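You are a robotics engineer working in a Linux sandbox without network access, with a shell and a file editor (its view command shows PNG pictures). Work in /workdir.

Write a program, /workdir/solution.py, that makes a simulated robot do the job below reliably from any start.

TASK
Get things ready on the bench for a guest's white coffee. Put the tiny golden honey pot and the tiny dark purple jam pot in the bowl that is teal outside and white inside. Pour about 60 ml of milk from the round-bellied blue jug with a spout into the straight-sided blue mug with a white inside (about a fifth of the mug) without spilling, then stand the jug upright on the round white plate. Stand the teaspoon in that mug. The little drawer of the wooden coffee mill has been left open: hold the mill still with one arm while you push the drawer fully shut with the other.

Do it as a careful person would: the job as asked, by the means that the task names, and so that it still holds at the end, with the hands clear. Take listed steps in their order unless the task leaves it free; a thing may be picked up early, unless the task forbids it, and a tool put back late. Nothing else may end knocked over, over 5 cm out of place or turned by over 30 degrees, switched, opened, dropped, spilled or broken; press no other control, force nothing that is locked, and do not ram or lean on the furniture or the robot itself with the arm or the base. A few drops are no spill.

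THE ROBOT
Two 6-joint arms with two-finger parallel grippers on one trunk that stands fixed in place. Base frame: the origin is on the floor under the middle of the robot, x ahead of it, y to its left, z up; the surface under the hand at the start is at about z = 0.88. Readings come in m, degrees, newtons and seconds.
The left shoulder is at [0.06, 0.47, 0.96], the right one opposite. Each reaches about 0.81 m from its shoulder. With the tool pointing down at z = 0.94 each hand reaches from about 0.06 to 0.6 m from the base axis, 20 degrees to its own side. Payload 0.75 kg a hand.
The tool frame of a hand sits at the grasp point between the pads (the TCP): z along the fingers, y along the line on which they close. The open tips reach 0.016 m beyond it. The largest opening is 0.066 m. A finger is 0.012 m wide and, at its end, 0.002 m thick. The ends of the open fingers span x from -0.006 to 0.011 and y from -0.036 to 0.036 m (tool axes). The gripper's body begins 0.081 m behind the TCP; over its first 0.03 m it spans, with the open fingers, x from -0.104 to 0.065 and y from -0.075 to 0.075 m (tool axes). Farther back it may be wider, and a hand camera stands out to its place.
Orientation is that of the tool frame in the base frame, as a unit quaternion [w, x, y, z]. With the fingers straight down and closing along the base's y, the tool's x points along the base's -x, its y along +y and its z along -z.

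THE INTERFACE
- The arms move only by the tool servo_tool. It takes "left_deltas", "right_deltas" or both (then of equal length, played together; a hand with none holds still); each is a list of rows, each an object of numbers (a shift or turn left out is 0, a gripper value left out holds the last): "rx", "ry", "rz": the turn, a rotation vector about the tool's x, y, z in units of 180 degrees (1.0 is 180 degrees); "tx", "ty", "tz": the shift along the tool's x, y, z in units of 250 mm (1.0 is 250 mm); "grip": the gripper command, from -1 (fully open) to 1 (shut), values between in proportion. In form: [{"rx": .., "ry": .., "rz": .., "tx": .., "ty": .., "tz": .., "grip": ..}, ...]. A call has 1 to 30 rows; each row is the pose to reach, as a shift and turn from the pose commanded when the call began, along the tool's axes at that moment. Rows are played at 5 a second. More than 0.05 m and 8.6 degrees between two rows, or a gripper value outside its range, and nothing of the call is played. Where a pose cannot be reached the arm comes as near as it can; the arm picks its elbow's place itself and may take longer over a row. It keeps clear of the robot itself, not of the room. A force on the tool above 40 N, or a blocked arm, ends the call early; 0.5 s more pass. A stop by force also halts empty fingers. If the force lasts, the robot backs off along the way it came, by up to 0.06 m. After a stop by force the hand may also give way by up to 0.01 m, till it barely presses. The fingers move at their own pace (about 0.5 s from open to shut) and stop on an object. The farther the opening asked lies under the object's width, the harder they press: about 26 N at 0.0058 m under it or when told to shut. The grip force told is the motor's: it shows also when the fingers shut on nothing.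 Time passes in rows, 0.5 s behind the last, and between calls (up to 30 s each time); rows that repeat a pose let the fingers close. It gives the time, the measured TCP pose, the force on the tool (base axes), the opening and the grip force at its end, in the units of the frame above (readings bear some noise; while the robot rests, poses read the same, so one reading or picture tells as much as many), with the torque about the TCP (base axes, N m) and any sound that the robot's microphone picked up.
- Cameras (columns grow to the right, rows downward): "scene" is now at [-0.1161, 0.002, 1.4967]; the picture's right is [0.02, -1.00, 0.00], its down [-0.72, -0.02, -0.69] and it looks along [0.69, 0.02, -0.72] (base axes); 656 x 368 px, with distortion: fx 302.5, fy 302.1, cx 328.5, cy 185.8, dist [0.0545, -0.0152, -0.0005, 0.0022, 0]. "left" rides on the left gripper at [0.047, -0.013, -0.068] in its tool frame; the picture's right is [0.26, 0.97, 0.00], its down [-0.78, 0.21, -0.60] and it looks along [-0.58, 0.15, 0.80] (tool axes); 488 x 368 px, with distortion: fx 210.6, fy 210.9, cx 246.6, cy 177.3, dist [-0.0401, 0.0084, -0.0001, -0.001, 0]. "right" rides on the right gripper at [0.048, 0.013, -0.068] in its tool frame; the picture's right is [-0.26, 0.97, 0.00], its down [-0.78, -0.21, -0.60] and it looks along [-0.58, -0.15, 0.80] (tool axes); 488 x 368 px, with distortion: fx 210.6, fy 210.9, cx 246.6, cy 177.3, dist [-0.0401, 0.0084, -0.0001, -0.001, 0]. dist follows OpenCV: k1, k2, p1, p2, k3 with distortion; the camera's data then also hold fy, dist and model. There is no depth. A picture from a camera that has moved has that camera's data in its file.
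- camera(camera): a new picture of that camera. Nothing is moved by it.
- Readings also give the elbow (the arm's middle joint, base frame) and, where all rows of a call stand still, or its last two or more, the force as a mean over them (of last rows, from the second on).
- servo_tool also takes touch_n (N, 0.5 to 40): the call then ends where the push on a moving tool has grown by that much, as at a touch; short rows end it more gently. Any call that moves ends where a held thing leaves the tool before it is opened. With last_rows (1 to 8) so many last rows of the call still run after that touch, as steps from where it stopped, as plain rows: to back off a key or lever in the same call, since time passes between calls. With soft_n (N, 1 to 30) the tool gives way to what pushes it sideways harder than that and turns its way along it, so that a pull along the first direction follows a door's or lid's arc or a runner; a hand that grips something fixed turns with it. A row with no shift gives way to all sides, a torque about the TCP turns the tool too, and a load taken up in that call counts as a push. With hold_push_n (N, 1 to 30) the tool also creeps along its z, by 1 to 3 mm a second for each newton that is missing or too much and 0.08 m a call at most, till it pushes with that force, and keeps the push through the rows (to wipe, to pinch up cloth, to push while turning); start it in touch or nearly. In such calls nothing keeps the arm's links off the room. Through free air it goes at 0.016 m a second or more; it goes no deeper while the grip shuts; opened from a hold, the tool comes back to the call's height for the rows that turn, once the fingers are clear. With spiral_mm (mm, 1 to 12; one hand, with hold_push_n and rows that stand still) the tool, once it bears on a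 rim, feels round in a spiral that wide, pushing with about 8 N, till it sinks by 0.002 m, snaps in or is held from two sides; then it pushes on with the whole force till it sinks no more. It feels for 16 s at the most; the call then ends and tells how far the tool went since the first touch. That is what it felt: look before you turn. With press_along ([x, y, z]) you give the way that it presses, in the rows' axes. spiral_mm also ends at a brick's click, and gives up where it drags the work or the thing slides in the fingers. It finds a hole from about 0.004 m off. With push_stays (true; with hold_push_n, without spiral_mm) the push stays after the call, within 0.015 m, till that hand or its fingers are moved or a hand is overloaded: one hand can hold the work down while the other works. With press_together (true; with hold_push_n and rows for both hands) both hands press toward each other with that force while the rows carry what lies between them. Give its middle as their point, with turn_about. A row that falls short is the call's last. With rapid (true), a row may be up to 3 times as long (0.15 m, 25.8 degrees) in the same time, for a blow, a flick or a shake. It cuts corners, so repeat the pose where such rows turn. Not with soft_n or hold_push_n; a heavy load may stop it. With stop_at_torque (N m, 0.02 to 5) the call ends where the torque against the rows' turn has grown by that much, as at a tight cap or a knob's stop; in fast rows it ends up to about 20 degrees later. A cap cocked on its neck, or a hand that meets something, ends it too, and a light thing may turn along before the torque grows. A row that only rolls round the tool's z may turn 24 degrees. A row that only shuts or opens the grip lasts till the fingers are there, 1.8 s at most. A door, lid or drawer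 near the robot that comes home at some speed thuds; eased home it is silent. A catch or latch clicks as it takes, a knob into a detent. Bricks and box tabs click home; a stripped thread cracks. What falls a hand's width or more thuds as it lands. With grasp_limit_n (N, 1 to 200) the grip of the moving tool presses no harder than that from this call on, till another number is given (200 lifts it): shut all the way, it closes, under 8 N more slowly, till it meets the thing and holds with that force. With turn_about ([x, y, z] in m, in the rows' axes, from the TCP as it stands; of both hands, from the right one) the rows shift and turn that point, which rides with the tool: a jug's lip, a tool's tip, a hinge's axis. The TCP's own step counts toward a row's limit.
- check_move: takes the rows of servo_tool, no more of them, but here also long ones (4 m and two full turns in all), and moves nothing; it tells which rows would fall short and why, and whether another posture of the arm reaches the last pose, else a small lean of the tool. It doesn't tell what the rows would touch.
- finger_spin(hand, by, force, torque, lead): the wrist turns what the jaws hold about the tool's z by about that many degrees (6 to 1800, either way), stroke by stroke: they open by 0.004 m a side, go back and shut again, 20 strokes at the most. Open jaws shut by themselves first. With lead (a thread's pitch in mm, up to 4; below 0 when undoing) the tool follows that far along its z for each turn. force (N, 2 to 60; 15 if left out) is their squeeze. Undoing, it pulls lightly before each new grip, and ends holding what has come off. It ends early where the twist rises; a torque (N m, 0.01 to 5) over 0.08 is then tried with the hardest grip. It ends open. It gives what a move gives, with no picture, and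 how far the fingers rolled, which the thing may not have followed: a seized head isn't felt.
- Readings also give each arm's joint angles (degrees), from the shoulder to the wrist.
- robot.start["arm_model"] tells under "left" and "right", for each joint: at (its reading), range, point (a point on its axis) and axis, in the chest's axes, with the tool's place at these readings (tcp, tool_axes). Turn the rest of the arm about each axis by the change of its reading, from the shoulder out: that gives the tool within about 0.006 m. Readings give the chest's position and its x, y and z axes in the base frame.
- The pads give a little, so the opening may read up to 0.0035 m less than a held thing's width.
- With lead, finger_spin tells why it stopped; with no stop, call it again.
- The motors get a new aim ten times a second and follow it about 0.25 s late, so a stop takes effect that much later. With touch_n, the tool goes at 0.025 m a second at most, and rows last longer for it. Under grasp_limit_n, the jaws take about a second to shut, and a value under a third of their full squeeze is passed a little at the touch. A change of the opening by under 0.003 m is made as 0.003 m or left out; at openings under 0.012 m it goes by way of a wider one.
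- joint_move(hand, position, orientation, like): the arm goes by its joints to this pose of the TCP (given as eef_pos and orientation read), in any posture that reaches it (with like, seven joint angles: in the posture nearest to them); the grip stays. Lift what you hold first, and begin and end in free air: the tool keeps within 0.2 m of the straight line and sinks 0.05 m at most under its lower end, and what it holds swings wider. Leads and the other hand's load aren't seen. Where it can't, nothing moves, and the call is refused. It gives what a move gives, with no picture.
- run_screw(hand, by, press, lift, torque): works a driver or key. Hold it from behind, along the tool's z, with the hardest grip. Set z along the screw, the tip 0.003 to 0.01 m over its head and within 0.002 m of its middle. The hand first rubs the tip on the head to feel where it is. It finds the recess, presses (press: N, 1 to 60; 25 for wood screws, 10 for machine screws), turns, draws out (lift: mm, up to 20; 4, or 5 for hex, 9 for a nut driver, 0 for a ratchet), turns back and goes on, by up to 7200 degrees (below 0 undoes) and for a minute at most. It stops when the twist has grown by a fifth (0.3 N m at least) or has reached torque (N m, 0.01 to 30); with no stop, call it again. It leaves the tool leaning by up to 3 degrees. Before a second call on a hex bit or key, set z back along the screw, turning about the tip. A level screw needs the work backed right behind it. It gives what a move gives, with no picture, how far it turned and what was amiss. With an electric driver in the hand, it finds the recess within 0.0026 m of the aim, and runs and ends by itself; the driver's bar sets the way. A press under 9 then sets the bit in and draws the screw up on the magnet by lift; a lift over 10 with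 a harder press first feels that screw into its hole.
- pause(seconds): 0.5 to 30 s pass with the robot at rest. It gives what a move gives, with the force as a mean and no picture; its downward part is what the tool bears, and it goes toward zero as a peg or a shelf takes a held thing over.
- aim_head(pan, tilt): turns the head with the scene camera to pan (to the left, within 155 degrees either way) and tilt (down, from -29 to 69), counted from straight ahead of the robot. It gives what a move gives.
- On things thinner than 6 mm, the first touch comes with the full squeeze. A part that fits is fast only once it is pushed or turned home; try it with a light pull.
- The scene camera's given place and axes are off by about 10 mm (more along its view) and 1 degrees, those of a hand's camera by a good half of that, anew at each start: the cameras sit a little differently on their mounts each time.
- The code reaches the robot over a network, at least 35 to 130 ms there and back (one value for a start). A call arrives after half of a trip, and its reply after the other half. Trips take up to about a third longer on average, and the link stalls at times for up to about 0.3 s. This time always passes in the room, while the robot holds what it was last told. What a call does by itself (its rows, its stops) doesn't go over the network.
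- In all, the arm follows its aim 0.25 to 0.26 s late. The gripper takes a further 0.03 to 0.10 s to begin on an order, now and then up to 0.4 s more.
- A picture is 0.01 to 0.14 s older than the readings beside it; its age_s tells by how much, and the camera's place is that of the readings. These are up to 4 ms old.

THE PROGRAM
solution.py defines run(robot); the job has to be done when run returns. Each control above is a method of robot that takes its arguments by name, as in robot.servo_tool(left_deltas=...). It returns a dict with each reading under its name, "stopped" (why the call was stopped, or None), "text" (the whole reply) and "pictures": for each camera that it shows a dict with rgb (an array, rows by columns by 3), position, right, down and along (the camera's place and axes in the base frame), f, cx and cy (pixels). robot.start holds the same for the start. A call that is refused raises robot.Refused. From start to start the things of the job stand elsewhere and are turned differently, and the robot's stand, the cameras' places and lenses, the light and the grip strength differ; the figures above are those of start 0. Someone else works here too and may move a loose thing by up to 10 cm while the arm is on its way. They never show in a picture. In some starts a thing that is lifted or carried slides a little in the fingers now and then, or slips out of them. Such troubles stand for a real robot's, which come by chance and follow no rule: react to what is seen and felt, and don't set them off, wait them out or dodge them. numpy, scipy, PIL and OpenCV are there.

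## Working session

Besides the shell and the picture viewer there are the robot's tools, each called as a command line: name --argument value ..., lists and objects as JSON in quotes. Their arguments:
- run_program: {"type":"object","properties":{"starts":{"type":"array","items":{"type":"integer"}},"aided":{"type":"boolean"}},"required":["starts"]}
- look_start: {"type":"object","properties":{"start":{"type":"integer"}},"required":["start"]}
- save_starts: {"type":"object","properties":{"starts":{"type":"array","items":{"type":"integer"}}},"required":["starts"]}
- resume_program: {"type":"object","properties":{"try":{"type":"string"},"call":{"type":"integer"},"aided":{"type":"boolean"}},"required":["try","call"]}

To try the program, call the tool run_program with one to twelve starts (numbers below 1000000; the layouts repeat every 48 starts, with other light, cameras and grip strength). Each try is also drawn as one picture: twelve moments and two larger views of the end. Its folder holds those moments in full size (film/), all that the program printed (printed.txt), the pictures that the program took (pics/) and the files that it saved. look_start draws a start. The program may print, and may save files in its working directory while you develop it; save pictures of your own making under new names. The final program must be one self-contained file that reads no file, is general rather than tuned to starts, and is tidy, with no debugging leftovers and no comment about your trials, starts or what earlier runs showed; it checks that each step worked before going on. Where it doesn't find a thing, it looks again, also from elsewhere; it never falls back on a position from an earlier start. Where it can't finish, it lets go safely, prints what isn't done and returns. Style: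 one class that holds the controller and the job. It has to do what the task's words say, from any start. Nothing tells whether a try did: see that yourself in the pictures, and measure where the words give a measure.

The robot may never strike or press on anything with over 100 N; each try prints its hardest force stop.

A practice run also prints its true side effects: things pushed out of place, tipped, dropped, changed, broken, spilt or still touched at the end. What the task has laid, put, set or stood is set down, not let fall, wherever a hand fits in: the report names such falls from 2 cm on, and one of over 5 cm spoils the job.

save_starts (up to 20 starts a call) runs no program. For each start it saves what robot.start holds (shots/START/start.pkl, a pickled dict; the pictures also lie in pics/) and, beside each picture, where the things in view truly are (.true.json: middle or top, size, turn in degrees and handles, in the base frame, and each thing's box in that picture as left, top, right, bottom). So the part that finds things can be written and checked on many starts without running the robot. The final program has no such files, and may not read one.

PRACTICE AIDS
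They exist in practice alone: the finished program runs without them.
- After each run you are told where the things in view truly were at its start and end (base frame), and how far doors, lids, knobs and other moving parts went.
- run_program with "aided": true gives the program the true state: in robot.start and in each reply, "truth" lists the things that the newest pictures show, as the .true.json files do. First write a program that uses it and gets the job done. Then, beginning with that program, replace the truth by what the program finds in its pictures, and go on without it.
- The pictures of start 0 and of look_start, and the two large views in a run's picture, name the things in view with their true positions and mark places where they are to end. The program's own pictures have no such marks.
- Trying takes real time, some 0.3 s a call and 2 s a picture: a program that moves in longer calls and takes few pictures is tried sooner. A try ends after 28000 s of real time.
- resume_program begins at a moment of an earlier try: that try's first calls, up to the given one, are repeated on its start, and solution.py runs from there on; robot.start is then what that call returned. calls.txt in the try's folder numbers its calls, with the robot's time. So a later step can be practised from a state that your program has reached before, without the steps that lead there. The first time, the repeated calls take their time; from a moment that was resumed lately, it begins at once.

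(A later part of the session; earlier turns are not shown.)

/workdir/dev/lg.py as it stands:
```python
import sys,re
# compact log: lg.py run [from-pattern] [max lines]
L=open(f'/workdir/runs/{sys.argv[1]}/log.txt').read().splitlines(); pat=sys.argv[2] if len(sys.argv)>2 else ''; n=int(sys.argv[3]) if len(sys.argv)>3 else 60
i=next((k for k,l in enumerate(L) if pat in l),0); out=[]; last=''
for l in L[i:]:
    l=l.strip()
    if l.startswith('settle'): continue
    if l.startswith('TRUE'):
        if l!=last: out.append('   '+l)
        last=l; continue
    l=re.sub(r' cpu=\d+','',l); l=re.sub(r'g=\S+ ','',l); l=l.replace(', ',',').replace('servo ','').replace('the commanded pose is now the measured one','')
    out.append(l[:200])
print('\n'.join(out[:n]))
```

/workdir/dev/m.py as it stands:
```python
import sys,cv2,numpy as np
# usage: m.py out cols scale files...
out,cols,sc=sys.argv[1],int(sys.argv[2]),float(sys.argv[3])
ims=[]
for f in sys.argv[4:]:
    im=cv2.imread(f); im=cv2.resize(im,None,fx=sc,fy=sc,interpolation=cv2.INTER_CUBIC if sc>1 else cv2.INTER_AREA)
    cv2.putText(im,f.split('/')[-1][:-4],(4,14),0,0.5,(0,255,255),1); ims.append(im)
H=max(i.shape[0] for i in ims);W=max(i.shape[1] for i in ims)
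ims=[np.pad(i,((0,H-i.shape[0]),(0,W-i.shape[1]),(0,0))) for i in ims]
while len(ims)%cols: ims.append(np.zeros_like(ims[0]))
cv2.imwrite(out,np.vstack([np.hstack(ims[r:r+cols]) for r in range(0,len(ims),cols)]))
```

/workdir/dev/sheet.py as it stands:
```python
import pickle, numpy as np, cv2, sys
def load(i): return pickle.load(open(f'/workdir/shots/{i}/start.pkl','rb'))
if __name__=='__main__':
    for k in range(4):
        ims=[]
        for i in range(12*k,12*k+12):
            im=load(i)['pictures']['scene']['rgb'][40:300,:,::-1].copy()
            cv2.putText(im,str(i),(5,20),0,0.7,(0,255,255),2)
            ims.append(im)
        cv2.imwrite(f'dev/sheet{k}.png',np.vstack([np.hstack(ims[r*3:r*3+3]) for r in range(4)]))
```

```bash
cd /workdir/dev; cat src/f_job.py; cat dbg.py build.py x_mill.py
```

```text
    # ------------------------------------------------------------------ the pots

    def put_pot(self, name):
        """Stand a pot in the bowl, to one side of the middle and across from a pot that is there."""
        self.glance(name, "bowl")
        heading, lean, roll = grid(np.arange(24) * 15 * DEG, np.array([0, 15, 30]) * DEG, (0, np.pi))
        grip = Record(grasps=fingertips(0, 0.017, heading, lean, roll), costs=0.004 * lean,
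                      opening=OPEN, widths=(0.03, 0.047))
        sides, offset = np.arange(8) * 45 * DEG, 0.019
        for other in self.known():
            if self.things[other].holder == "bowl":
                x, y = self.own_pose(other)[:2, 3]
                sides, offset = np.arctan2(-y, -x) + np.zeros(1), np.clip(0.044 - np.hypot(x, y), 0.015, 0.028)
        side, spin = grid(sides, np.arange(12) * 30 * DEG)
        goals = turn("z", side) @ shift(offset, 0, BOWL_FLOOR) @ turn("z", spin)
        hand = self.move(name, grip, Record(holder="bowl", goals=goals, costs=0.0, above=0.08, opening=0.054))
        self.debug("shot", hand, name)

    # ------------------------------------------------------------------ the milk

    def pouring(self, azimuth, skew, tilt):
        """The jug's pose with its lip over the mug: its foot swung up toward an azimuth, its spout turned by skew."""
        tilts = np.array([36, 42, 50, 60, 80]) * DEG
        back, above = (np.interp(tilt, tilts, row) * MM for row in ((12, 9, 6, 5, 5), (53, 48, 39, 29, 23)))
        return (shift(*self.pose("mug")[:3, 3]) @ turn("z", azimuth) @ shift(back, 0, MUG_RIM + above)
                @ turn("y", -np.asarray(tilt)) @ turn("z", skew) @ shift(*-JUG_LIP))

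    def pour_merits(self, grasps):
        """Ways to pour (azimuth, skew), and the merit of each grasp (rows) for each of them (columns)."""
        ways = grid(np.arange(36) * 10 * DEG, np.arange(-32, 33, 8) * DEG)
        stations = self.pouring(*ways[..., None], np.array([76, 36, 50, 63]) * DEG)
        gaps = self.load_gaps("right", "jug", grasps, stations, 0.006)
        merits = np.min([self.merit("right", stations[:, i] @ grasps[:, None], gaps + 0.003) for i in (0, 1)], 0)
        return ways.T, np.where(gaps > 0, merits - 0.012 * np.abs(ways[1]), -1)

    def take_jug(self):
        """Take the jug by its handle in the right hand; if need be, first turn it on the bench by its neck."""
        if self.held("right") == "jug" and self.width("right") < 0.02:
            return
        lean, roll = grid(np.array([8, 15, 22]) * DEG, (0, np.pi))
        handle = Record(grasps=fingertips(0.0395, 0.0552 - 0.008 * lean, np.pi, lean, roll), opening=0.03,
                        widths=(0.002, 0.016))
        prospects = self.pour_merits(handle.grasps)[1].max(1) + 0.008 * lean
        self.debug("note", "prospects", prospects.round(4))
        if prospects.max() < -0.5:
            raise Trouble("the mug is out of reach")

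        def merits(stands):
            poses = stands[:, None] @ handle.grasps
            gaps = self.grasp_gaps("right", poses, handle.opening, ("jug", "bench"))
            return np.where(gaps > 0.003, self.merit("right", poses, gaps) + prospects - prospects.max(), -1)

        for _ in range(2):
            if self.things["jug"].holder not in HANDS and merits(self.pose("jug")[None]).max() > -0.003:
                break
            place = self.bench_place("jug")
            place.costs = place.costs - 2 * merits(place.goals).max(1)
            best = np.argsort(place.costs)[:80]
            place.goals, place.costs = place.goals[best], place.costs[best]
            heading, lean, roll = grid(np.r_[-40:41:20, 140:221:20] * DEG, np.array([5, 20, 35, 45]) * DEG, (0, np.pi))
            neck = Record(grasps=fingertips(0, 0.08, heading, lean, roll) @ shift(z=0.004), opening=OPEN,
                          costs=0.002 * np.abs(np.sin(heading)) + 0.002 * lean, widths=(0.05, 0.064))
            self.look(self.move("jug", neck, place), "jug")
            self.park("left")
        choices = merits(self.pose("jug")[None])[0]
        self.debug("note", "handle grasps", choices.round(4))
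        if choices.max() < -0.5:
            raise Trouble("the jug's handle is out of reach")
        self.pick("right", "jug", handle.grasps[choices.argmax()], handle)

    def watch_post(self, stations):
        """The merit and the pose of the left hand that best sees into the mug, past the jug at these stations."""
        mug, later = self.pose("mug"), self.tool_for("jug", stations)
        heading, roll, pitch, distance = grid(np.arange(24) * 15 * DEG, np.arange(8) * 45 * DEG,
                                              np.array([10, 25, 40]) * DEG, (0.16, 0.2, 0.25, 0.3))
        eyes = shift(*mug[:3, 3]) @ shift(z=MUG_RIM) @ pointing(heading, 30 * DEG, roll) @ shift(z=-distance)
        poses = eyes @ turn("y", pitch) @ shift(*-CAMERA_MOUNT["left"])
        gaps = self.clearance("left", poses, OPEN, later=later)
        free = gaps > 0.003
        if not free.any():
            return -1.0, None
        around = heading[free, None] + np.linspace(-50, 50, 7) * DEG
        marks = mug[:3, 3] + np.stack(np.broadcast_arrays(np.cos(around), np.sin(around), 0.6), -1) * MUG_RADIUS
        rays = marks[..., None, :] + (eyes[free, None, :3, 3] - marks)[..., None, :] * np.linspace(0.3, 1, 9)[:, None]
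        jug, clear = self.things["jug"].balls, True
        for station, pose in zip(stations, later):
            centres, radii = self.arm_balls("right", self.solve("right", pose), 0.006)
            centres, radii = np.r_[centres, moved(station, jug[:, :3])], np.r_[radii, jug[:, 3]]
            clear &= (np.linalg.norm(rays[..., None, :] - centres, axis=-1) - radii).min((-1, -2)) > 0.004
        merits = (self.merit("left", poses[free], gaps[free] / 2) - 0.04 * distance[free]
                  - 0.03 * ramp(clear.mean(1), 0.8, 0))
        return merits.max(), poses[free][merits.argmax()]

    def milk_in_mug(self, view):
        """Millilitres in the mug, by the line that the milk draws on its far wall; none without a line."""
        mug = self.pose("mug")
        eye = moved(np.linalg.inv(mug), view.pose[None, :3, 3])[0]
        around = np.arctan2(-eye[1], -eye[0]) + np.linspace(-60, 60, 49) * DEG
        heights = np.arange(5, 45, 0.5) * MM
        wall = np.stack(np.broadcast_arrays(MUG_RADIUS * np.cos(around), MUG_RADIUS * np.sin(around), heights[:, None]), -1)
        mouth = wall + (eye - wall) * (MUG_RIM - wall[..., 2:]) / (eye[2] - wall[..., 2:])
        pixels = self.project(view, moved(mug, wall.reshape(-1, 3))).reshape(wall.shape[:2] + (2,))
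        clear = np.hypot(mouth[..., 0], mouth[..., 1]) < MUG_RADIUS - 0.001
        clear &= self.sample(np.float32(self.misleading(view, "mug")), pixels) < 0.1
        light = 2 * np.log(self.sample(view.shade, pixels).mean(-1))
        clear = clear[:-4] & clear[4:]
        steps = np.abs(cv2.blur((light[:-4] - light[4:]) * clear, (7, 1)))
        strength = (np.minimum(steps, 0.2) * clear).sum(1) / (clear.sum(1) + 8)
        level = heights[strength.argmax() + 2]
        self.debug("milk", view, level, strength, clear)
        return (level - MUG_FLOOR) * np.pi * MUG_RADIUS ** 2 * 1e6 if strength.max() > 0.05 else 0.0

    def pour_milk(self):
        """Tip the jug step by step while the left hand's camera watches the milk rise in the mug."""
        self.glance("jug", "mug")
        self.park("left")
        self.take_jug()
        ways, merits = self.pour_merits(np.linalg.inv(self.own_pose("jug"))[None])
        plans = []
        for i in np.argsort(-merits[0])[:16]:
            if merits[0, i] > -0.5:
                merit, post = self.watch_post(self.pouring(*ways[i], np.array([36, 55, 72]) * DEG))
                plans.append((merits[0, i] + merit, ways[i], post))
        merit, way, post = max(plans, key=lambda plan: plan[0], default=(-1, None, None))
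        if merit < -0.5:
            raise Trouble("there is no room to pour")
        self.debug("note", "pour plan", round(merit, 4), way / DEG, post[:3, 3].round(3))

        def tipped(tilts):
            return self.tool_for("jug", self.pouring(*way, tilts * DEG))

        def tip(start, end, pace, seconds):
            self.follow("right", tipped(np.linspace(start, end, int(abs(end - start)) + 2)[1:]), pace)
            self.now = self.robot.pause(seconds=seconds)
            self.check_load("right")
            return self.milk_in_mug(self.look("left", "mug", 0.5))

        self.travel("right", tipped(36))
        self.look("right")
        self.travel("left", post)
        milk, tilt = self.milk_in_mug(self.look("left", "mug", 8.0)), 36
        while milk < MILK_ML - 8 and tilt < 84:
            step = 8 if tilt < 40 else np.clip((MILK_ML - 4 - milk) / 5, 1, 5)
            milk, tilt = tip(tilt, tilt + step, 0.4, 2), tilt + step
        milk = tip(tilt, 36, 0.6, 1)
        self.park("left")
        if milk < MILK_ML - 12:
            raise Trouble(f"the mug holds only {milk:.0f} ml")
        print(f"The mug holds about {milk:.0f} ml of milk.")

    def put_jug(self):
        """Stand the jug on the plate."""
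        self.glance("jug", "plate")
        self.take_jug()
        x, y, heading = grid((-0.015, 0, 0.015), (-0.015, 0, 0.015), np.arange(24) * 15 * DEG)
        self.set_down("jug", Record(holder="plate", goals=shift(x, y, PLATE_FLOOR) @ turn("z", heading),
                                    costs=0.15 * np.hypot(x, y), above=0.05, opening=0.03))
        self.debug("shot", "right", "jug")

    # ------------------------------------------------------------------ the spoon

    def put_spoon(self):
        """Take the spoon near the end of its handle and stand it in the mug, bowl down."""
        self.glance("spoon", "mug")
        along, lean, roll = grid((-0.09, -0.08), np.array([0, 15, 30, 40, 50]) * DEG, (0, np.pi))
        grip = Record(grasps=fingertips(along, 0.0005 + 0.005 * np.sin(lean), 0.0, lean, roll),
                      costs=0.001 * roll + 0.1 * (along + 0.09), opening=0.026, widths=(0.0012, 0.013))
        side, lean, spin = grid(np.arange(12) * 30 * DEG, np.array([10, 22]) * DEG, np.arange(8) * 45 * DEG)
        goals = (turn("z", side) @ shift(-0.025 * lean, 0, MUG_FLOOR + 0.003) @ turn("y", np.pi / 2 + lean)
                 @ turn("x", spin) @ shift(*-SPOON_TIP))
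        costs = -0.01 * lean
        if "mill" in self.known():
            ends = moved(self.pose("mug") @ goals, SPOON_END[None])[:, 0]
            costs = costs - 0.06 * self.distance(ends, ["mill"], clutter=False).clip(0, 0.25)
        hand = self.move("spoon", grip, Record(holder="mug", goals=goals, costs=costs, above=0.1, opening=0.03))
        self.debug("shot", hand, "spoon")

    # ------------------------------------------------------------------ the mill

    @staticmethod
    def pushing(gap, along, heading, lean, roll, steeper):
        """Fingertips on the drawer's front while it is open by a gap; the wider it is open, the steeper they stand."""
        return shift(y=-DRAWER_FRONT - gap) @ fingertips(along, 0.062, heading, lean - steeper * ramp(gap, 0, 0.08), roll)

    @staticmethod
    def mill_holds():
        """Pinches of the hopper's rim and of the lid's corners: the grasps, where to check their room, and costs."""
        side, slant, heading, lean, roll = grid(np.arange(24) * 15 * DEG, np.array([5, 17, 29]) * DEG,
                                                (np.pi / 2, -np.pi / 2), np.r_[0:61:15] * DEG, (0, np.pi))
        rims = (turn("z", side) @ shift(HOPPER_RADIUS, 0, HOPPER_RIM) @ turn("y", slant)
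                @ fingertips(0, -0.013, heading, lean, roll))
        costs = 0.01 * np.abs(slant - 17 * DEG) + 0.002 * lean
        side, heading, lean, roll = grid(np.r_[45:360:90] * DEG, np.r_[-45:46:15] * DEG, np.r_[60:91:10] * DEG,
                                         (np.pi / 2, -np.pi / 2))
        corners = turn("z", side) @ fingertips(MILL_CORNER, MILL_LID, np.pi + heading, lean, roll)
        return (np.r_[rims, corners], np.r_[rims, corners @ shift(z=-0.016)],
                np.r_[costs, 0.012 + 0.003 * np.abs(heading) - 0.004 * lean])

    def plan_mill(self, opening):
        """Which hand holds the mill and how, and which pushes the drawer and how."""
        holds, checks, hold_costs = self.mill_holds()
        pushes = grid((-0.028, 0, 0.028), np.r_[15:166:15] * DEG, np.r_[30:71:10] * DEG, np.arange(8) * 45 * DEG,
                      (0, 25 * DEG))
        along, heading, lean, _, steeper = pushes
        push_costs = 0.1 * np.abs(along) - 0.012 * np.sin(heading) * np.sin(lean - steeper / 2)
        mill, plans = self.pose("mill"), []
        stations = mill @ [self.pushing(gap, *pushes) for gap in np.linspace(0.014, self.drawer_gap() + 0.015, 4)]
        for holder, pusher in (HANDS, HANDS[::-1]):
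            home = mill @ self.pushing(-0.012, *pushes)
            reached = np.flatnonzero(~np.isnan(self.solve(pusher, home)[:, 0]))
            gaps = self.clearance(pusher, stations[:, reached], 0.0, near=("drawer",)).min(0)
            merits = np.where(gaps > 0, self.merit(pusher, home[reached], gaps) - push_costs[reached], -1)
            hold_gaps = self.grasp_gaps(holder, mill @ checks, opening, ())
            free = np.flatnonzero(hold_gaps > 0)
            for i in np.argsort(-merits)[:40:3]:
                if merits[i] > -0.5 and len(free):
                    poses = mill @ holds[free]
                    gaps = self.clearance(holder, poses, opening, near=("mill",), later=stations[:, reached[i]])
                    gaps = np.minimum(gaps, 2 * hold_gaps[free])
                    totals = np.where(gaps > 0, merits[i] + self.merit(holder, poses, gaps) - hold_costs[free], -1)
                    plans.append((totals.max(), holder, holds[free[totals.argmax()]], pusher, pushes[:, reached[i]]))
        plan = max(plans, key=lambda plan: plan[0], default=(-1,))
        if plan[0] < -0.5:
            raise Trouble("there is no room for both hands at the mill")
        self.debug("note", "mill plan", round(plan[0], 4), plan[1], plan[2][:3, 2:].T.round(3).tolist(), plan[4][0], (plan[4][1:] / DEG).round())
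        return plan[1:]

    def track_mill(self, hand):
        self.loosen("mill", (2, 2, 0), (0, 0, 2))
        self.look(hand)
        return self.pose("mill")

    def push_home(self, holder, pusher, push):
        """Ease the drawer in, step by step, till the holding hand's camera sees the mill begin to give way."""
        self.opening[pusher] = 0.0
        gap = self.drawer_gap() + 0.012
        self.travel(pusher, shift(z=0.025) @ self.pose("mill") @ self.pushing(gap + 0.015, *push))
        self.reach(pusher, self.track_mill(pusher) @ self.pushing(gap, *push), 0.002)
        self.settle(pusher, self.track_mill(pusher) @ self.pushing(gap, *push), 0.002)
        mill = self.track_mill(holder)
        for goal in np.r_[np.arange(0.034, 0.003, -0.008), 0, -0.004, -0.008, -0.012]:
            if goal < gap:
                self.follow(pusher, mill @ self.pushing(np.linspace(gap, goal, 8)[1:], *push), 0.15, free=False)
                gap = goal
                self.set_drawer(max(gap, 0))
                given = (np.linalg.inv(mill) @ self.track_mill(holder) @ shift(y=-DRAWER_FRONT))[1, 3] + DRAWER_FRONT
                left = -DRAWER_FRONT - (np.linalg.inv(self.pose("mill")) @ self.tool(pusher) @ shift(*TIP))[1, 3]
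                self.debug("note", "pushed", round(goal, 4), "given", round(given, 4), "left", round(left, 4))
                if given > (0.002 if left < 0.004 else 0.005):
                    break
        self.slide(pusher, shift(z=0.01) @ mill @ self.pushing(max(gap, 0) + 0.018, *push), 0.3, free=False)
        self.set_drawer(0)

    def shut_drawer(self):
        """Hold the mill by its hopper or its lid and push the drawer home with the other hand's fingertips."""
        self.survey("mill")
        pinch = Record(opening=0.034, widths=(0.0005, 0.02))
        holder, hold, pusher, push = self.plan_mill(pinch.opening)
        self.clasp(holder, "mill", hold, pinch)
        self.track_mill(holder)
        self.push_home(holder, pusher, push)
        self.debug("shot", pusher, "mill")
        self.grip(holder, pinch.opening)
        self.withdraw(holder)
        self.survey("mill")
        self.debug("note", "drawer gap", round(self.drawer_gap(), 4))
        if self.drawer_gap() > 0.018:
            raise Trouble("the drawer is still open")

    # ------------------------------------------------------------------ the whole job

    def recover(self):
        """After a mishap: forget what has slipped out, and draw empty hands back from what they touch."""
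        for hand in HANDS:
            name = self.held(hand)
            if name and self.width(hand) < self.least_width[hand]:
                self.things[name].pose = self.things[name].holder = None
            if not self.held(hand) and self.clearance(hand, self.tool(hand)[None], self.width(hand))[0] < 0.015:
                self.grip(hand, max(self.opening[hand], min(self.width(hand) + 0.02, OPEN)))
                self.withdraw(hand)

    def put_aside(self):
        """Stand whatever the hands hold on the bench."""
        for name in filter(None, map(self.held, HANDS)):
            self.set_down(name, self.bench_place(name))

    def attempt(self, action, tries):
        """Do a step, with new tries after mishaps; tells whether it got done."""
        for count in range(tries):
            try:
                if count:
                    self.recover()
                action()
                return True
            except (Trouble, self.robot.Refused) as trouble:
                print(f"At {self.now['time']:.0f} s: {trouble}.")
                self.debug("note", "TROUBLE", trouble)
        return False

    def begin(self):
        for hand in HANDS:
            self.view(hand, self.robot.start["pictures"][hand])
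        for hand in HANDS:
            self.place_joints(hand, self.solve(hand, self.lookout(hand)))

    def finish(self):
        for hand in sorted(HANDS, key=lambda hand: self.tool(hand)[0, 3]):
            self.park(hand)

    def run(self):
        steps = {"put the honey pot in the bowl": lambda: self.put_pot("honey"),
                 "put the jam pot in the bowl": lambda: self.put_pot("jam"),
                 "pour the milk": self.pour_milk,
                 "stand the jug on the plate": self.put_jug,
                 "stand the teaspoon in the mug": self.put_spoon,
                 "shut the mill's drawer": self.shut_drawer}
        self.attempt(self.begin, 2)
        undone = []
        for description, step in steps.items():
            self.debug("note", "STEP", description)
            if not self.attempt(step, 5):
                undone.append(description)
                self.attempt(self.recover, 1)
                self.attempt(self.put_aside, 3)
        self.attempt(self.finish, 3)
        print("Not done: " + "; ".join(undone) + "." if undone else "All done.")


def run(robot):
    CoffeeJob(robot).run()


import time, pickle
np.set_printoptions(suppress=True, linewidth=200)
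VERBOSE = {"register", "note", "places", "settle", "clutter", "milk", "shot"}
REC = []
LOG = [None]
def say(*a):
    if LOG[0] is None: print(*a)
    else: print(*a, file=LOG[0], flush=True)
SAVE = [True, 0]
def _overlay(self, view):
    im = cv2.resize(np.ascontiguousarray(view.lens["rgb"][:, :, ::-1]), None, fx=2, fy=2, interpolation=cv2.INTER_CUBIC)
    hulls = self.scenery(view, self.known())
    if view.camera in HANDS: hulls += self.finger_hulls(view, 1) + self.finger_hulls(view, -1)
    idx, pts, px, n = self.outline(view, hulls, self.screen(view, False))
    for i, p in zip(idx, px):
        im[int(p[1] * 2 + .5):int(p[1] * 2 + 2), int(p[0] * 2 + .5):int(p[0] * 2 + 2)] = (0, 255, 0) if hulls[i].name in view.seen or hulls[i].name == "fingers" else (0, 0, 255)
    return im
def _debug(self, kind, *a):
    if kind not in VERBOSE: return
    if kind == "register":
        view = a[0]; SAVE[1] += 1
        say(f"  [{SAVE[1]}] t={self.now['time']} cpu={time.process_time():.0f} {view.camera}", " ".join(f"{k}:{v:.2f}" for k, v in view.seen.items()), "GONE" if view.gone else "", *view.gone)
        if SAVE[0]: cv2.imwrite(f"ov_{SAVE[1]:03d}_{view.camera}.jpg", _overlay(self, view))
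    elif kind == "note": say(f" t={self.now['time']}", *a)
    elif kind == "milk":
        view, level, strength, clear = a
        say(f"  MILK [{SAVE[1]}] level {level/MM:.1f} ml {(level-MUG_FLOOR)*np.pi*MUG_RADIUS**2*1e6:.0f} strength {strength.max():.3f} lowest {6+clear.any(1).argmax()/2} clear {clear[34].mean():.2f} tilt {np.arccos(self.pose('jug')[2,2])/DEG:.1f}")
        REC.append(("milk", view.lens, view.pose, {n: self.pose(n) for n in self.known()}, self.misleading(view, "mug"))); pickle.dump(REC, open("rec.pkl", "wb"))
    elif kind == "shot":
        view = self.view(a[0]); view.seen = {}; SAVE[1] += 1; cv2.imwrite(f"ov_{SAVE[1]:03d}_shot_{a[1]}.jpg", _overlay(self, view))
        REC.append((a[1], view.lens, view.pose, {n: self.pose(n) for n in self.known()}, self.screen(view))); pickle.dump(REC, open("rec.pkl", "wb"))
    elif kind == "places": say("  places", *[f"{n}={(self.pose(n)[:2,3]*1e3).round()}/{heading_of(self.pose(n))/DEG:.0f}" for n in self.known()])
    elif kind == "clutter":
        if SAVE[0]: cv2.imwrite("clutter.png", np.uint8(np.clip(self.clutter.gap * 3000, 0, 255))[::-1, ::-1])
    else: say("   ", kind, *[x.camera if isinstance(x, Record) else x for x in a])
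CoffeeJob.debug = _debug

class Spy:
    def __init__(s, robot): s.rb = robot; s.start = robot.start; s.Refused = robot.Refused; s.n = 0; s.watch = None; s.rec = []
    def __getattr__(s, name):
        def call(**k):
            r = getattr(s.rb, name)(**k); s.n += 1; s.rec.append((name, k, r if name != "camera" else dict(r, pictures={c: {a: b for a, b in p.items() if a != "rgb"} for c, p in r["pictures"].items()})))
            if name != "camera":
                h = k.get("hand") or ("left" if "left_deltas" in k else "right")
                odd = [l for l in r["text"].splitlines() if not l.startswith(("time", "left_", "right_", "chest", "head pan")) and "joints allow" not in l and "truth" not in l]
                say(f"      #{s.n} {name[:5]} {h[0]} n={len(k.get(h + '_deltas', []))} t={r['time']} p={r[h + '_eef_pos']} w={r[h + '_width']} g={r[h + '_gripper_force']} F={r[h + '_ft_force']} q={np.delete(r[h + '_joint angles'], 2).round().astype(int).tolist()}", r["stopped"] or "", *odd)
            if name != "camera" and "truth" in s.start and s.watch:
                T = s.rb.camera(camera="scene").get("truth", [])
                say("        TRUE", *[f"{t['name'][-6:]} {t.get('centre')} y{t.get('yaw')} t{t.get('tilt')}" if "now" not in t else f"{t['name'][-6:]} {t['now']}" for t in T if s.watch in t["name"]])
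            return r
        return call

def run(robot):
    LOG[0] = open("log.txt", "w")
    CoffeeJob(Spy(robot)).run()
import sys,glob,re
# build.py [experiment.py|final] -> solution.py ; always writes dev/sol.py (importable, with debug)
src=''.join(open(f).read() for f in sorted(glob.glob('/workdir/dev/src/*.py')))
dbg=open('/workdir/dev/dbg.py').read()
open('/workdir/dev/sol.py','w').write(src+dbg)
if len(sys.argv)>1:
    if sys.argv[1]=='final': out=''.join(l for l in src.splitlines(True) if not l.strip().startswith('self.debug('))
    else: out=src+dbg+(open(sys.argv[1]).read() if sys.argv[1]!='debug' else '')
    open('/workdir/solution.py','w').write(out); compile(out,'solution.py','exec')

def run(robot):
    LOG[0] = open("log.txt", "w")
    J = CoffeeJob(Spy(robot)); J.begin(); J.robot.watch = "mill"; print(J.attempt(J.shut_drawer, 2)); J.attempt(J.recover, 1); J.attempt(J.finish, 1)
```

```bash
cd /workdir; ls runs | tail -20; ls runs/015_start47 runs/015_start0; python3 dev/lg.py 015_start16 "." 200 | tail -60 | cut -c1-220
```

```text
011_start1
011_start13
011_start19
011_start35
012_start1
012_start13
012_start18
012_start35
013_start0
013_start23
013_start29
013_start37
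014_start0
014_start23
014_start42
014_start47
015_start0
015_start16
015_start3
015_start47
runs/015_start0:
calls.txt
clutter.png
film
film.png
log.txt
ov_001_left.jpg
ov_002_right.jpg
ov_003_scene.jpg
ov_004_scene.jpg
ov_005_left.jpg
ov_006_right.jpg
ov_007_scene.jpg
ov_008_left.jpg
ov_009_right.jpg
ov_010_scene.jpg
ov_011_left.jpg
ov_012_right.jpg
ov_013_scene.jpg
ov_014_left.jpg
ov_015_right.jpg
ov_016_scene.jpg
ov_017_left.jpg
ov_018_right.jpg
ov_019_left.jpg
ov_020_left.jpg
ov_021_left.jpg
ov_022_left.jpg
ov_023_right.jpg
ov_024_right.jpg
ov_025_left.jpg
ov_026_left.jpg
ov_027_left.jpg
ov_028_left.jpg
ov_029_left.jpg
ov_030_left.jpg
ov_031_left.jpg
ov_032_left.jpg
ov_033_left.jpg
ov_034_shot_mill.jpg
ov_035_scene.jpg
ov_036_scene.jpg
ov_037_left.jpg
ov_038_right.jpg
ov_039_scene.jpg
ov_040_left.jpg
ov_041_right.jpg
ov_042_scene.jpg
ov_043_left.jpg
ov_044_right.jpg
pics
printed.txt
rec.pkl
solution.py

runs/015_start47:
calls.txt
clutter.png
film
film.png
log.txt
ov_001_left.jpg
ov_002_right.jpg
ov_003_scene.jpg
ov_004_scene.jpg
ov_005_left.jpg
ov_006_right.jpg
ov_007_scene.jpg
ov_008_left.jpg
ov_009_right.jpg
ov_010_scene.jpg
ov_011_left.jpg
ov_012_right.jpg
ov_013_right.jpg
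ov_014_right.jpg
ov_015_right.jpg
ov_016_right.jpg
ov_017_left.jpg
ov_018_left.jpg
ov_019_right.jpg
ov_020_right.jpg
ov_021_right.jpg
ov_022_right.jpg
ov_023_right.jpg
ov_024_shot_mill.jpg
ov_025_scene.jpg
ov_026_scene.jpg
ov_027_left.jpg
ov_028_right.jpg
ov_029_scene.jpg
ov_030_left.jpg
ov_031_right.jpg
ov_032_scene.jpg
ov_033_left.jpg
ov_034_right.jpg
pics
printed.txt
rec.pkl
solution.py
[1] t=0.0 left fingers:1.00
[2] t=0.0 right fingers:0.90
#1 joint l n=0 t=2.2 p=[0.2729,0.3593,1.1659] w=0.0659 F=[7.4,-3.7,10.0] q=[17,-27,97,12,98,-41]
#2 joint r n=0 t=4.3 p=[0.2728,-0.359,1.1663] w=0.0659 F=[7.5,4.2,9.0] q=[17,-27,97,12,98,-41]
#3 aim_h r n=0 t=5.4 p=[0.2726,-0.3592,1.1661] w=0.0659 F=[7.6,3.4,8.8] q=[17,-28,97,12,98,-42]
   TRUE e mill [0.501, 0.078, 0.978] y-96.0 t0 drawer 0.06
[3] t=5.4 scene
[4] t=5.4 scene bowl:0.82 jug:0.88 mill:0.89 mug:0.73 plate:1.00
[5] t=5.4 left bowl:1.00 drawer:0.00 jug:1.00 mill:0.67 mug:0.73
[6] t=5.4 right drawer:0.27 mill:0.60 mug:0.90 plate:0.94
[7] t=5.4 scene mill:0.87
[8] t=5.4 left drawer:0.86 mill:0.88
[9] t=5.4 right drawer:0.84 mill:0.76
[10] t=5.4 scene honey:1.00 jam:1.00 spoon:0.79
[11] t=5.4 left drawer:0.86 honey:1.00 jam:0.97 jug:1.00 mill:0.86 mug:0.74
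[12] t=5.4 right drawer:0.84 jam:1.00 mill:0.77 mug:0.95 plate:0.96 spoon:0.97
[13] t=5.4 scene mill:0.87
[14] t=5.4 left drawer:0.86 mill:0.86
[15] t=5.4 right drawer:0.78 mill:0.79
places plate=[ 351. -361.]/-0 bowl=[317. 431.]/-0 mu378. -152.]/-4 ju 27.]/167 mill=[508.  80.]/-96 drawer=[449.  86.]/-96 honey=[332. 237.]/-0 jam=[397. 207.]/0 spoon=[ 276. -196.]/-90
t=5.4 mill plan 0.023 right [[-0.594,0.514,-0.618],[-0.005,-0.054,0.165]] -0.028 [ 75.  70. 270.   0.]
#7 r n=13 t=14.4 p=[0.4187,0.0538,1.067] w=0.0339 F=[-8.5,-16.3,-4.8] q=[59,26,65,-18,42,-11]
   TRUE e mill [0.501, 0.078, 0.978] y-96.0 t0 drawer 0.06  crank 0.0
[16] t=14.4 right drawer:0.74 honey:0.93 jam:0.89 mill:0.71 GONE bowl
#9 r n=1 t=15.4 p=[0.4276,0.0554,1.0747] w=0.0339 F=[-11.2,-17.2,-7.2] q=[58,27,62,-16,42,-15]
#10 r n=2 t=16.5 p=[0.4414,0.072,1.0584] w=0.0339 F=[-13.4,-19.7,-6.6] q=[58,33,56,-15,42,-16]
[17] t=16.5 right drawer:0.61 honey:1.00 jam:0.78 mill:0.60
#12 r n=2 t=17.8 p=[0.459,0.0892,1.0394] w=0.0339 F=[-13.9,-21.2,-6.1] q=[57,39,48,-14,43,-17]
[18] t=17.8 right drawer:0.70 jam:0.80 mill:0.43
#14 r n=1 t=19.0 p=[0.459,0.0903,1.0378] w=0.0086 F=[-6.1,-9.3,0.5] q=[57,40,48,-14,43,-17]
   TRUE e mill [0.504, 0.075, 0.978] y-98.0 t0 drawer 0.0596  crank -1.0
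t=19.0 gripped mill 0.0086 32.9
[19] t=19.0 right bowl:0.54 drawer:0.56 jam:0.71 mill:0.37
t=19.0 TROUBLE the left arm has no free way
#16 r n=1 t=20.9 p=[0.4605,0.0906,1.0386] w=0.0288 F=[3.2,6.3,5.9] q=[57,40,48,-14,43,-18]
#17 r n=7 t=23.0 p=[0.4206,0.0516,1.0815] w=0.0288 F=[12.2,19.9,5.7] q=[59,25,64,-16,41,-15]
#18 l n=1 t=23.8 p=[0.2716,0.3596,1.1654] w=0.0659 F=[3.6,-1.6,1.9] q=[17,-28,98,13,98,-42]
#19 r n=13 t=27.1 p=[0.2682,-0.3589,1.1643] w=0.0288 F=[1.2,2.6,-6.9] q=[16,-29,99,14,97,-41]
   TRUE e mill [0.504, 0.075, 0.978] y-98.0 t0 drawer 0.0596
#20 r n=1 t=28.2 p=[0.267,-0.3593,1.1654] w=0.0656 F=[2.4,2.3,-5.1] q=[16,-29,99,14,97,-41]
[20] t=28.2 scene bowl:0.72 honey:1.00 jam:1.00 jug:0.96 mill:0.73 mug:0.77 plate:1.00 spoon:0.85
[21] t=28.2 scene
[22] t=28.2 left drawer:0.30 honey:1.00 jam:0.97 jug:0.93 mill:0.57 mug:0.77
[23] t=28.2 right drawer:0.50 jam:1.00 mill:0.70 mug:0.93 plate:0.94 spoon:0.90
[24] t=28.2 scene
[25] t=28.2 left drawer:0.30 honey:1.00 jam:0.97 jug:0.94 mill:0.70 mug:0.78
[26] t=28.2 right drawer:0.50 jam:1.00 mill:0.78 mug:0.93 plate:0.95 spoon:0.90
[27] t=28.2 scene mill:0.82
[28] t=28.2 left drawer:0.86 mill:0.70
[29] t=28.2 right drawer:0.75 mill:0.82
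places plate=[ 352. -358.]/0 bowl=[317. 434.]/-0 mu378. -149.]/-4 ju 30.]/167 mill=[508.  82.]/-97 drawer=[453.  88.]/-97 honey=[333. 241.]/-0 jam=[397. 211.]/0 spoon=[ 276. -193.]/-89
t=28.2 mill plan 0.0224 right [[-0.612,0.612,-0.5],[0.067,-0.071,0.112]] 0.0 [ 60.  70. 270.   0.]
#24 r n=13 t=33.9 p=[0.3871,-0.0162,1.0231] w=0.0336 F=[-5.1,-11.4,1.3] q=[61,12,101,-65,22,-12]
   TRUE e mill [0.504, 0.075, 0.978] y-98.0 t0 drawer 0.0596  crank -1.0
[30] t=33.9 right bowl:0.75 GONE mill
t=33.9 TROUBLE the mill is not where it was
#26 r n=13 t=37.3 p=[0.2655,-0.3611,1.1645] w=0.0336 F=[0.0,1.5,-8.3] q=[15,-29,99,15,98,-41]
   TRUE e mill [0.504, 0.075, 0.978] y-98.0 t0 drawer 0.0596
#27 r n=1 t=38.8 p=[0.2651,-0.3612,1.165] w=0.0656 F=[-1.5,-0.8,-3.1] q=[15,-29,99,15,98,-41]
```

```bash
cd /workdir/dev; cat lg.py replay.py t_job.py fake.py; cat /workdir/shots/0/*scene*.true.json 2>/dev/null | head -c 2500; ls /workdir/shots/0 /workdir/shots/0/pics
```

```text
import sys,re
# compact log: lg.py run [from-pattern] [max lines]
L=open(f'/workdir/runs/{sys.argv[1]}/log.txt').read().splitlines(); pat=sys.argv[2] if len(sys.argv)>2 else ''; n=int(sys.argv[3]) if len(sys.argv)>3 else 60
i=next((k for k,l in enumerate(L) if pat in l),0); out=[]; last=''
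for l in L[i:]:
    l=l.strip()
    if l.startswith('settle'): continue
    if l.startswith('TRUE'):
        if l!=last: out.append('   '+l)
        last=l; continue
    l=re.sub(r' cpu=\d+','',l); l=re.sub(r'g=\S+ ','',l); l=l.replace(', ',',').replace('servo ','').replace('the commanded pose is now the measured one','')
    out.append(l[:200])
print('\n'.join(out[:n]))
# rebuild readings for the pictures of a run from the pictures' json and log.txt
from t_find import *
import re,glob,os
def pics(run):
    d=f'/workdir/runs/{run}'; i=int(run.split('start')[1]); S=load(i) if os.path.exists(f'/workdir/shots/{i}') else load(0)
    J=CoffeeJob(Record(start=S)); mount={}
    def given(p):
        g=np.eye(4); g[:3]=np.array([p[k] for k in('right','down','along','position')]).T; g[:3,:3]=Rotation.from_matrix(g[:3,:3]).as_matrix(); return g
    for h in HANDS: mount[h]=np.linalg.inv(J.read_tool(h,J.joints(h)))@given(S['pictures'][h])
    L={}
    for l in open(d+'/log.txt'):
        m=re.match(r'\s+#(\d+) (\w+) (\w) n=\d+ t=(\S+) p=.* w=(\S+) g=.* q=(\[.*?\])',l)
        if m and m[2] in('servo','joint'): L[int(m[1])]=({'l':'left','r':'right'}[m[3]],float(m[4]),float(m[5]),eval(m[6]))
    now=dict(S); out=[]
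    for f in sorted(glob.glob(d+'/pics/*.json')):
        k,c=os.path.basename(f)[:-5].split('_'); k=int(k)
        if k==0: continue
        out.append((k,c,f))
    # map pictures to calls by order
    calls=[l.split() for l in open(d+'/calls.txt')]; res=[]; it=iter(out)
    for n,t,_,name in [c[:4] for c in calls]:
        n=int(n)
        if n in L:
            h,t,w,q=L[n]; now=dict(now); now['time']=t; now[h+'_width']=w; now[h+'_joint angles']=np.insert(q,2,0).astype(float).tolist()
        if name=='camera':
            k,c,f=next(it); p=json.load(open(f)); p['file']=f[:-4]+'png'
            if c in HANDS:
                import sol; lo,hi=sol.JOINT_LOW.copy(),sol.JOINT_HIGH.copy(); sol.JOINT_LOW[:]=-9; sol.JOINT_HIGH[:]=9
                q=J.solve(c,given(p)@np.linalg.inv(mount[c])); sol.JOINT_LOW[:]=lo; sol.JOINT_HIGH[:]=hi
                now=dict(now); now[c+'_joint angles']=np.insert(q*SENSE[c]/DEG,2,0).tolist()
            res.append(Record(n=n,t=float(t),camera=c,p=p,now=now))
    return S,res
def see(J,r):
    J.now=r.now; r.p['rgb']=np.ascontiguousarray(cv2.imread(r.p['file'])[:,:,::-1]); return J.view(r.camera,r.p)
def fresh(S):
    J=CoffeeJob(Record(start=S)); [J.view(h,S['pictures'][h]) for h in HANDS]; return J
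from fake import *
import sys,io,contextlib
sol.VERBOSE.clear(); sol.VERBOSE.add('note'); sol.SAVE[0]=False
ids=[int(a) for a in sys.argv[1:] if a!='v'] or range(48)
for i in ids:
    J,R=make(i); t=time.process_time(); o=io.StringIO()
    with contextlib.redirect_stdout(o): J.run()
    L=o.getvalue().splitlines()
    if 'v' in sys.argv: print('\n'.join(L))
    pick=lambda k:[l.split(k)[1] for l in L if k in l]
    n=lambda k,c:' '.join(x.strip()[:c] for x in pick(k))
    print(i,f"t={R.t:.0f} cpu={time.process_time()-t:.0f} q3={R.minq:.0f}",'J',n('choose jug',1),n('pour plan',21).split(']')[0],'S',n('choose spoon',1),'M',n('mill plan',9)[:20],*sorted(set(pick('TROUBLE'))),L[-1] if L[-1]!='All done.' else '',flush=True)
    if 0: print(i,f"t={R.t:.0f} cpu={time.process_time()-t:.0f} q3={R.minq:.0f}",'jug',[x.split()[0] for x in pick('choose jug')],[x[:22] for x in pick('pour plan')],'spoon',[x[:14] for x in pick('choose spoon')],'mill',[x[:14] for x in pick('mill plan')],sorted(set(pick('TROUBLE'))),L[-1] if L[-1]!='All done.' else '',flush=True)
# kinematic stand-in for the robot: checks planning on true layouts, no pictures
from t_find import *
import sol
class Fake:
    class Refused(Exception): pass
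    def __init__(s,i):
        s.start=load(i); s.r=dict(s.start); s.t=0; s.calls=0; s.cmd={}; s.J=None; s.rows=0; s.minq=99; s.maxtilt=0
    def setq(s,h,q): s.r=dict(s.r); s.r[h+'_joint angles']=np.insert(q*SENSE[h]/DEG,2,0).tolist(); s.r['stopped']=None; s.r['time']=round(s.t,1); s.calls+=1; s.minq=min(s.minq,q[2]/DEG); return s.r
    def joint_move(s,hand,position,orientation,like):
        q=np.delete(like,2)*DEG*SENSE[hand]; s.cmd[hand]=s.J.read_tool(hand,q); s.t+=2; return s.setq(hand,q)
    def servo_tool(s,**k):
        h='left' if 'left_deltas' in k else 'right'; rows=k[h+'_deltas']; assert 1<=len(rows)<=30
        P=np.array([np.eye(4)]+[nudge(np.r_[np.array([r['tx'],r['ty'],r['tz']])*.25,np.array([r['rx'],r['ry'],r['rz']])*np.pi]) for r in rows])
        l,a=apart(P[1:],P[:-1]); assert l.max()<.05 and a.max()<8.6*DEG,(l.max(),a.max()/DEG)
        s.cmd[h]=s.cmd[h]@P[-1]; s.t+=.6+.2*len(rows); w=.033*(1-rows[-1]['grip'])
        if w<.001:
            tip=(s.J.tool(h)@shift(*TIP))[:3,3]; w=0
            for n,o,r,ww in (('jug',(0,0,.078),.012,.059),('jug',(.039,0,.053),.01,.006),('honey',(0,0,.017),.01,.04),('jam',(0,0,.017),.01,.04),('spoon',(-.085,0,.003),.015,.006),('mill',(0,0,.155),.06,.003),('mill',(0,0,.104),.09,.01)):
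                if np.linalg.norm((s.J.pose(n)@shift(*o))[:3,3]-tip)<r: w=ww
        s.r[h+'_width']=w
        return s.setq(h,s.last(h))
    def pause(s,seconds): s.t+=seconds; return s.r
    def aim_head(s,pan,tilt): s.r=dict(s.r); s.r['head pan, tilt']=[pan,tilt]; return s.r
def make(i,clutter=True):
    R=Fake(i); J=CoffeeJob(R); R.J=J; T=truth(i)
    for n in NAMES: J.assume(n,truepose(n,T),0,0)
    J.assume('drawer',shift(y=-.06),0,0,'mill')
    if clutter:
        v=J.view('scene',R.start['pictures']['scene']); J.register(v); J.map_clutter(v)
    play=J.play
    def play2(h,c,**k): R.last=lambda h:c[-1]; play(h,c,**k)
    J.play=play2; J.lag=lambda h,q,r:np.zeros(6)
    J.glance=lambda *a:None; J.survey=lambda *a:[J.park(h) for h in HANDS]; J.look=lambda *a,**k:Record(seen={},gone=[])
    def milk(v): R.maxtilt=max(R.maxtilt,np.arccos(J.pose('jug')[2,2])/DEG); return max(0,(R.maxtilt-61)*4.5)
    J.milk_in_mug=milk
    J.begin=lambda:[J.place_joints(h,J.solve(h,J.lookout(h))) for h in HANDS]
    return J,R
/workdir/shots/0:
pics
start.pkl

/workdir/shots/0/pics:
000_left.json
000_left.png
000_left.true.json
000_right.json
000_right.png
000_right.true.json
000_scene.json
000_scene.png
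000_scene.true.json
```

```bash
cd /workdir/dev; python3 m.py v.png 2 1.0 ../runs/015_start16/ov_030_right.jpg ../runs/015_start47/ov_018_left.jpg ../runs/015_start0/ov_034_shot_mill.jpg ../runs/015_start47/ov_024_shot_mill.jpg; cat t_find.py
```

```text
import sol,sys,json,time
from sol import *
from sheet import load
from shapes0 import NAMES
sol.SAVE[0]=False; sol.VERBOSE.clear()
def truth(i):
    T={}
    for c in['scene','left','right']:
        for t in json.load(open(f'/workdir/shots/{i}/pics/000_{c}.true.json'))['things']:
            if 'centre' in t: T[t['name']]=t
            elif t['name']=='bowl': T.setdefault('teal breakfast bowl',dict(centre=t['top'],yaw=0))
            elif t['name']=='plate': T.setdefault('plate',dict(centre=t['top'],yaw=0))
    return T
def truepose(n,T):
    t=T[NAMES[n]]; a=t['yaw']*DEG; off={'jug':-.0184,'mug':-.019,'spoon':.0465}.get(n,0)
    return shift(t['centre'][0]+off*np.cos(a),t['centre'][1]+off*np.sin(a),.88)@turn('z',a)
def err(J,n,T):
    if J.things[n].pose is None: return None
    a,b=J.pose(n),truepose(n,T); return np.r_[(a-b)[:2,3]*1e3,((heading_of(a)-heading_of(b))/DEG+180)%360-180 if J.things[n].turns>1 else 0]
if __name__=='__main__':
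  if len(sys.argv)>1: sol.VERBOSE.update(['spot','candidate','orient','register']); sol.SAVE[0]=True
  E=[];t0=time.time()
  for i in [int(a) for a in sys.argv[1:]] or range(60):
    s=load(i); J=CoffeeJob(Record(start=s)); T=truth(i)
    J.locate([J.view(c,s['pictures'][c]) for c in ('scene',)+HANDS]); out=' '.join(J.uncalibrated)
    for n in NAMES:
        e=err(J,n,T)
        if e is None: out+=f' {n} MISSING'
        elif np.abs(e[:2]).max()>35 or abs(e[2])>10: out+=f' {n} {e.round()}'
    e=np.array([err(J,n,T) if J.things[n].pose is not None else [np.nan]*3 for n in NAMES]); E.append(e)
    if out or np.nanmax(np.abs(e-np.nanmedian(e,0))[:,:2])>12: print(i,out,'| after',np.abs(e[:,:2]).max(1).round())
  print(list(NAMES),'\n',np.nanmedian(np.abs(E),0).round(1).T,time.time()-t0)
```

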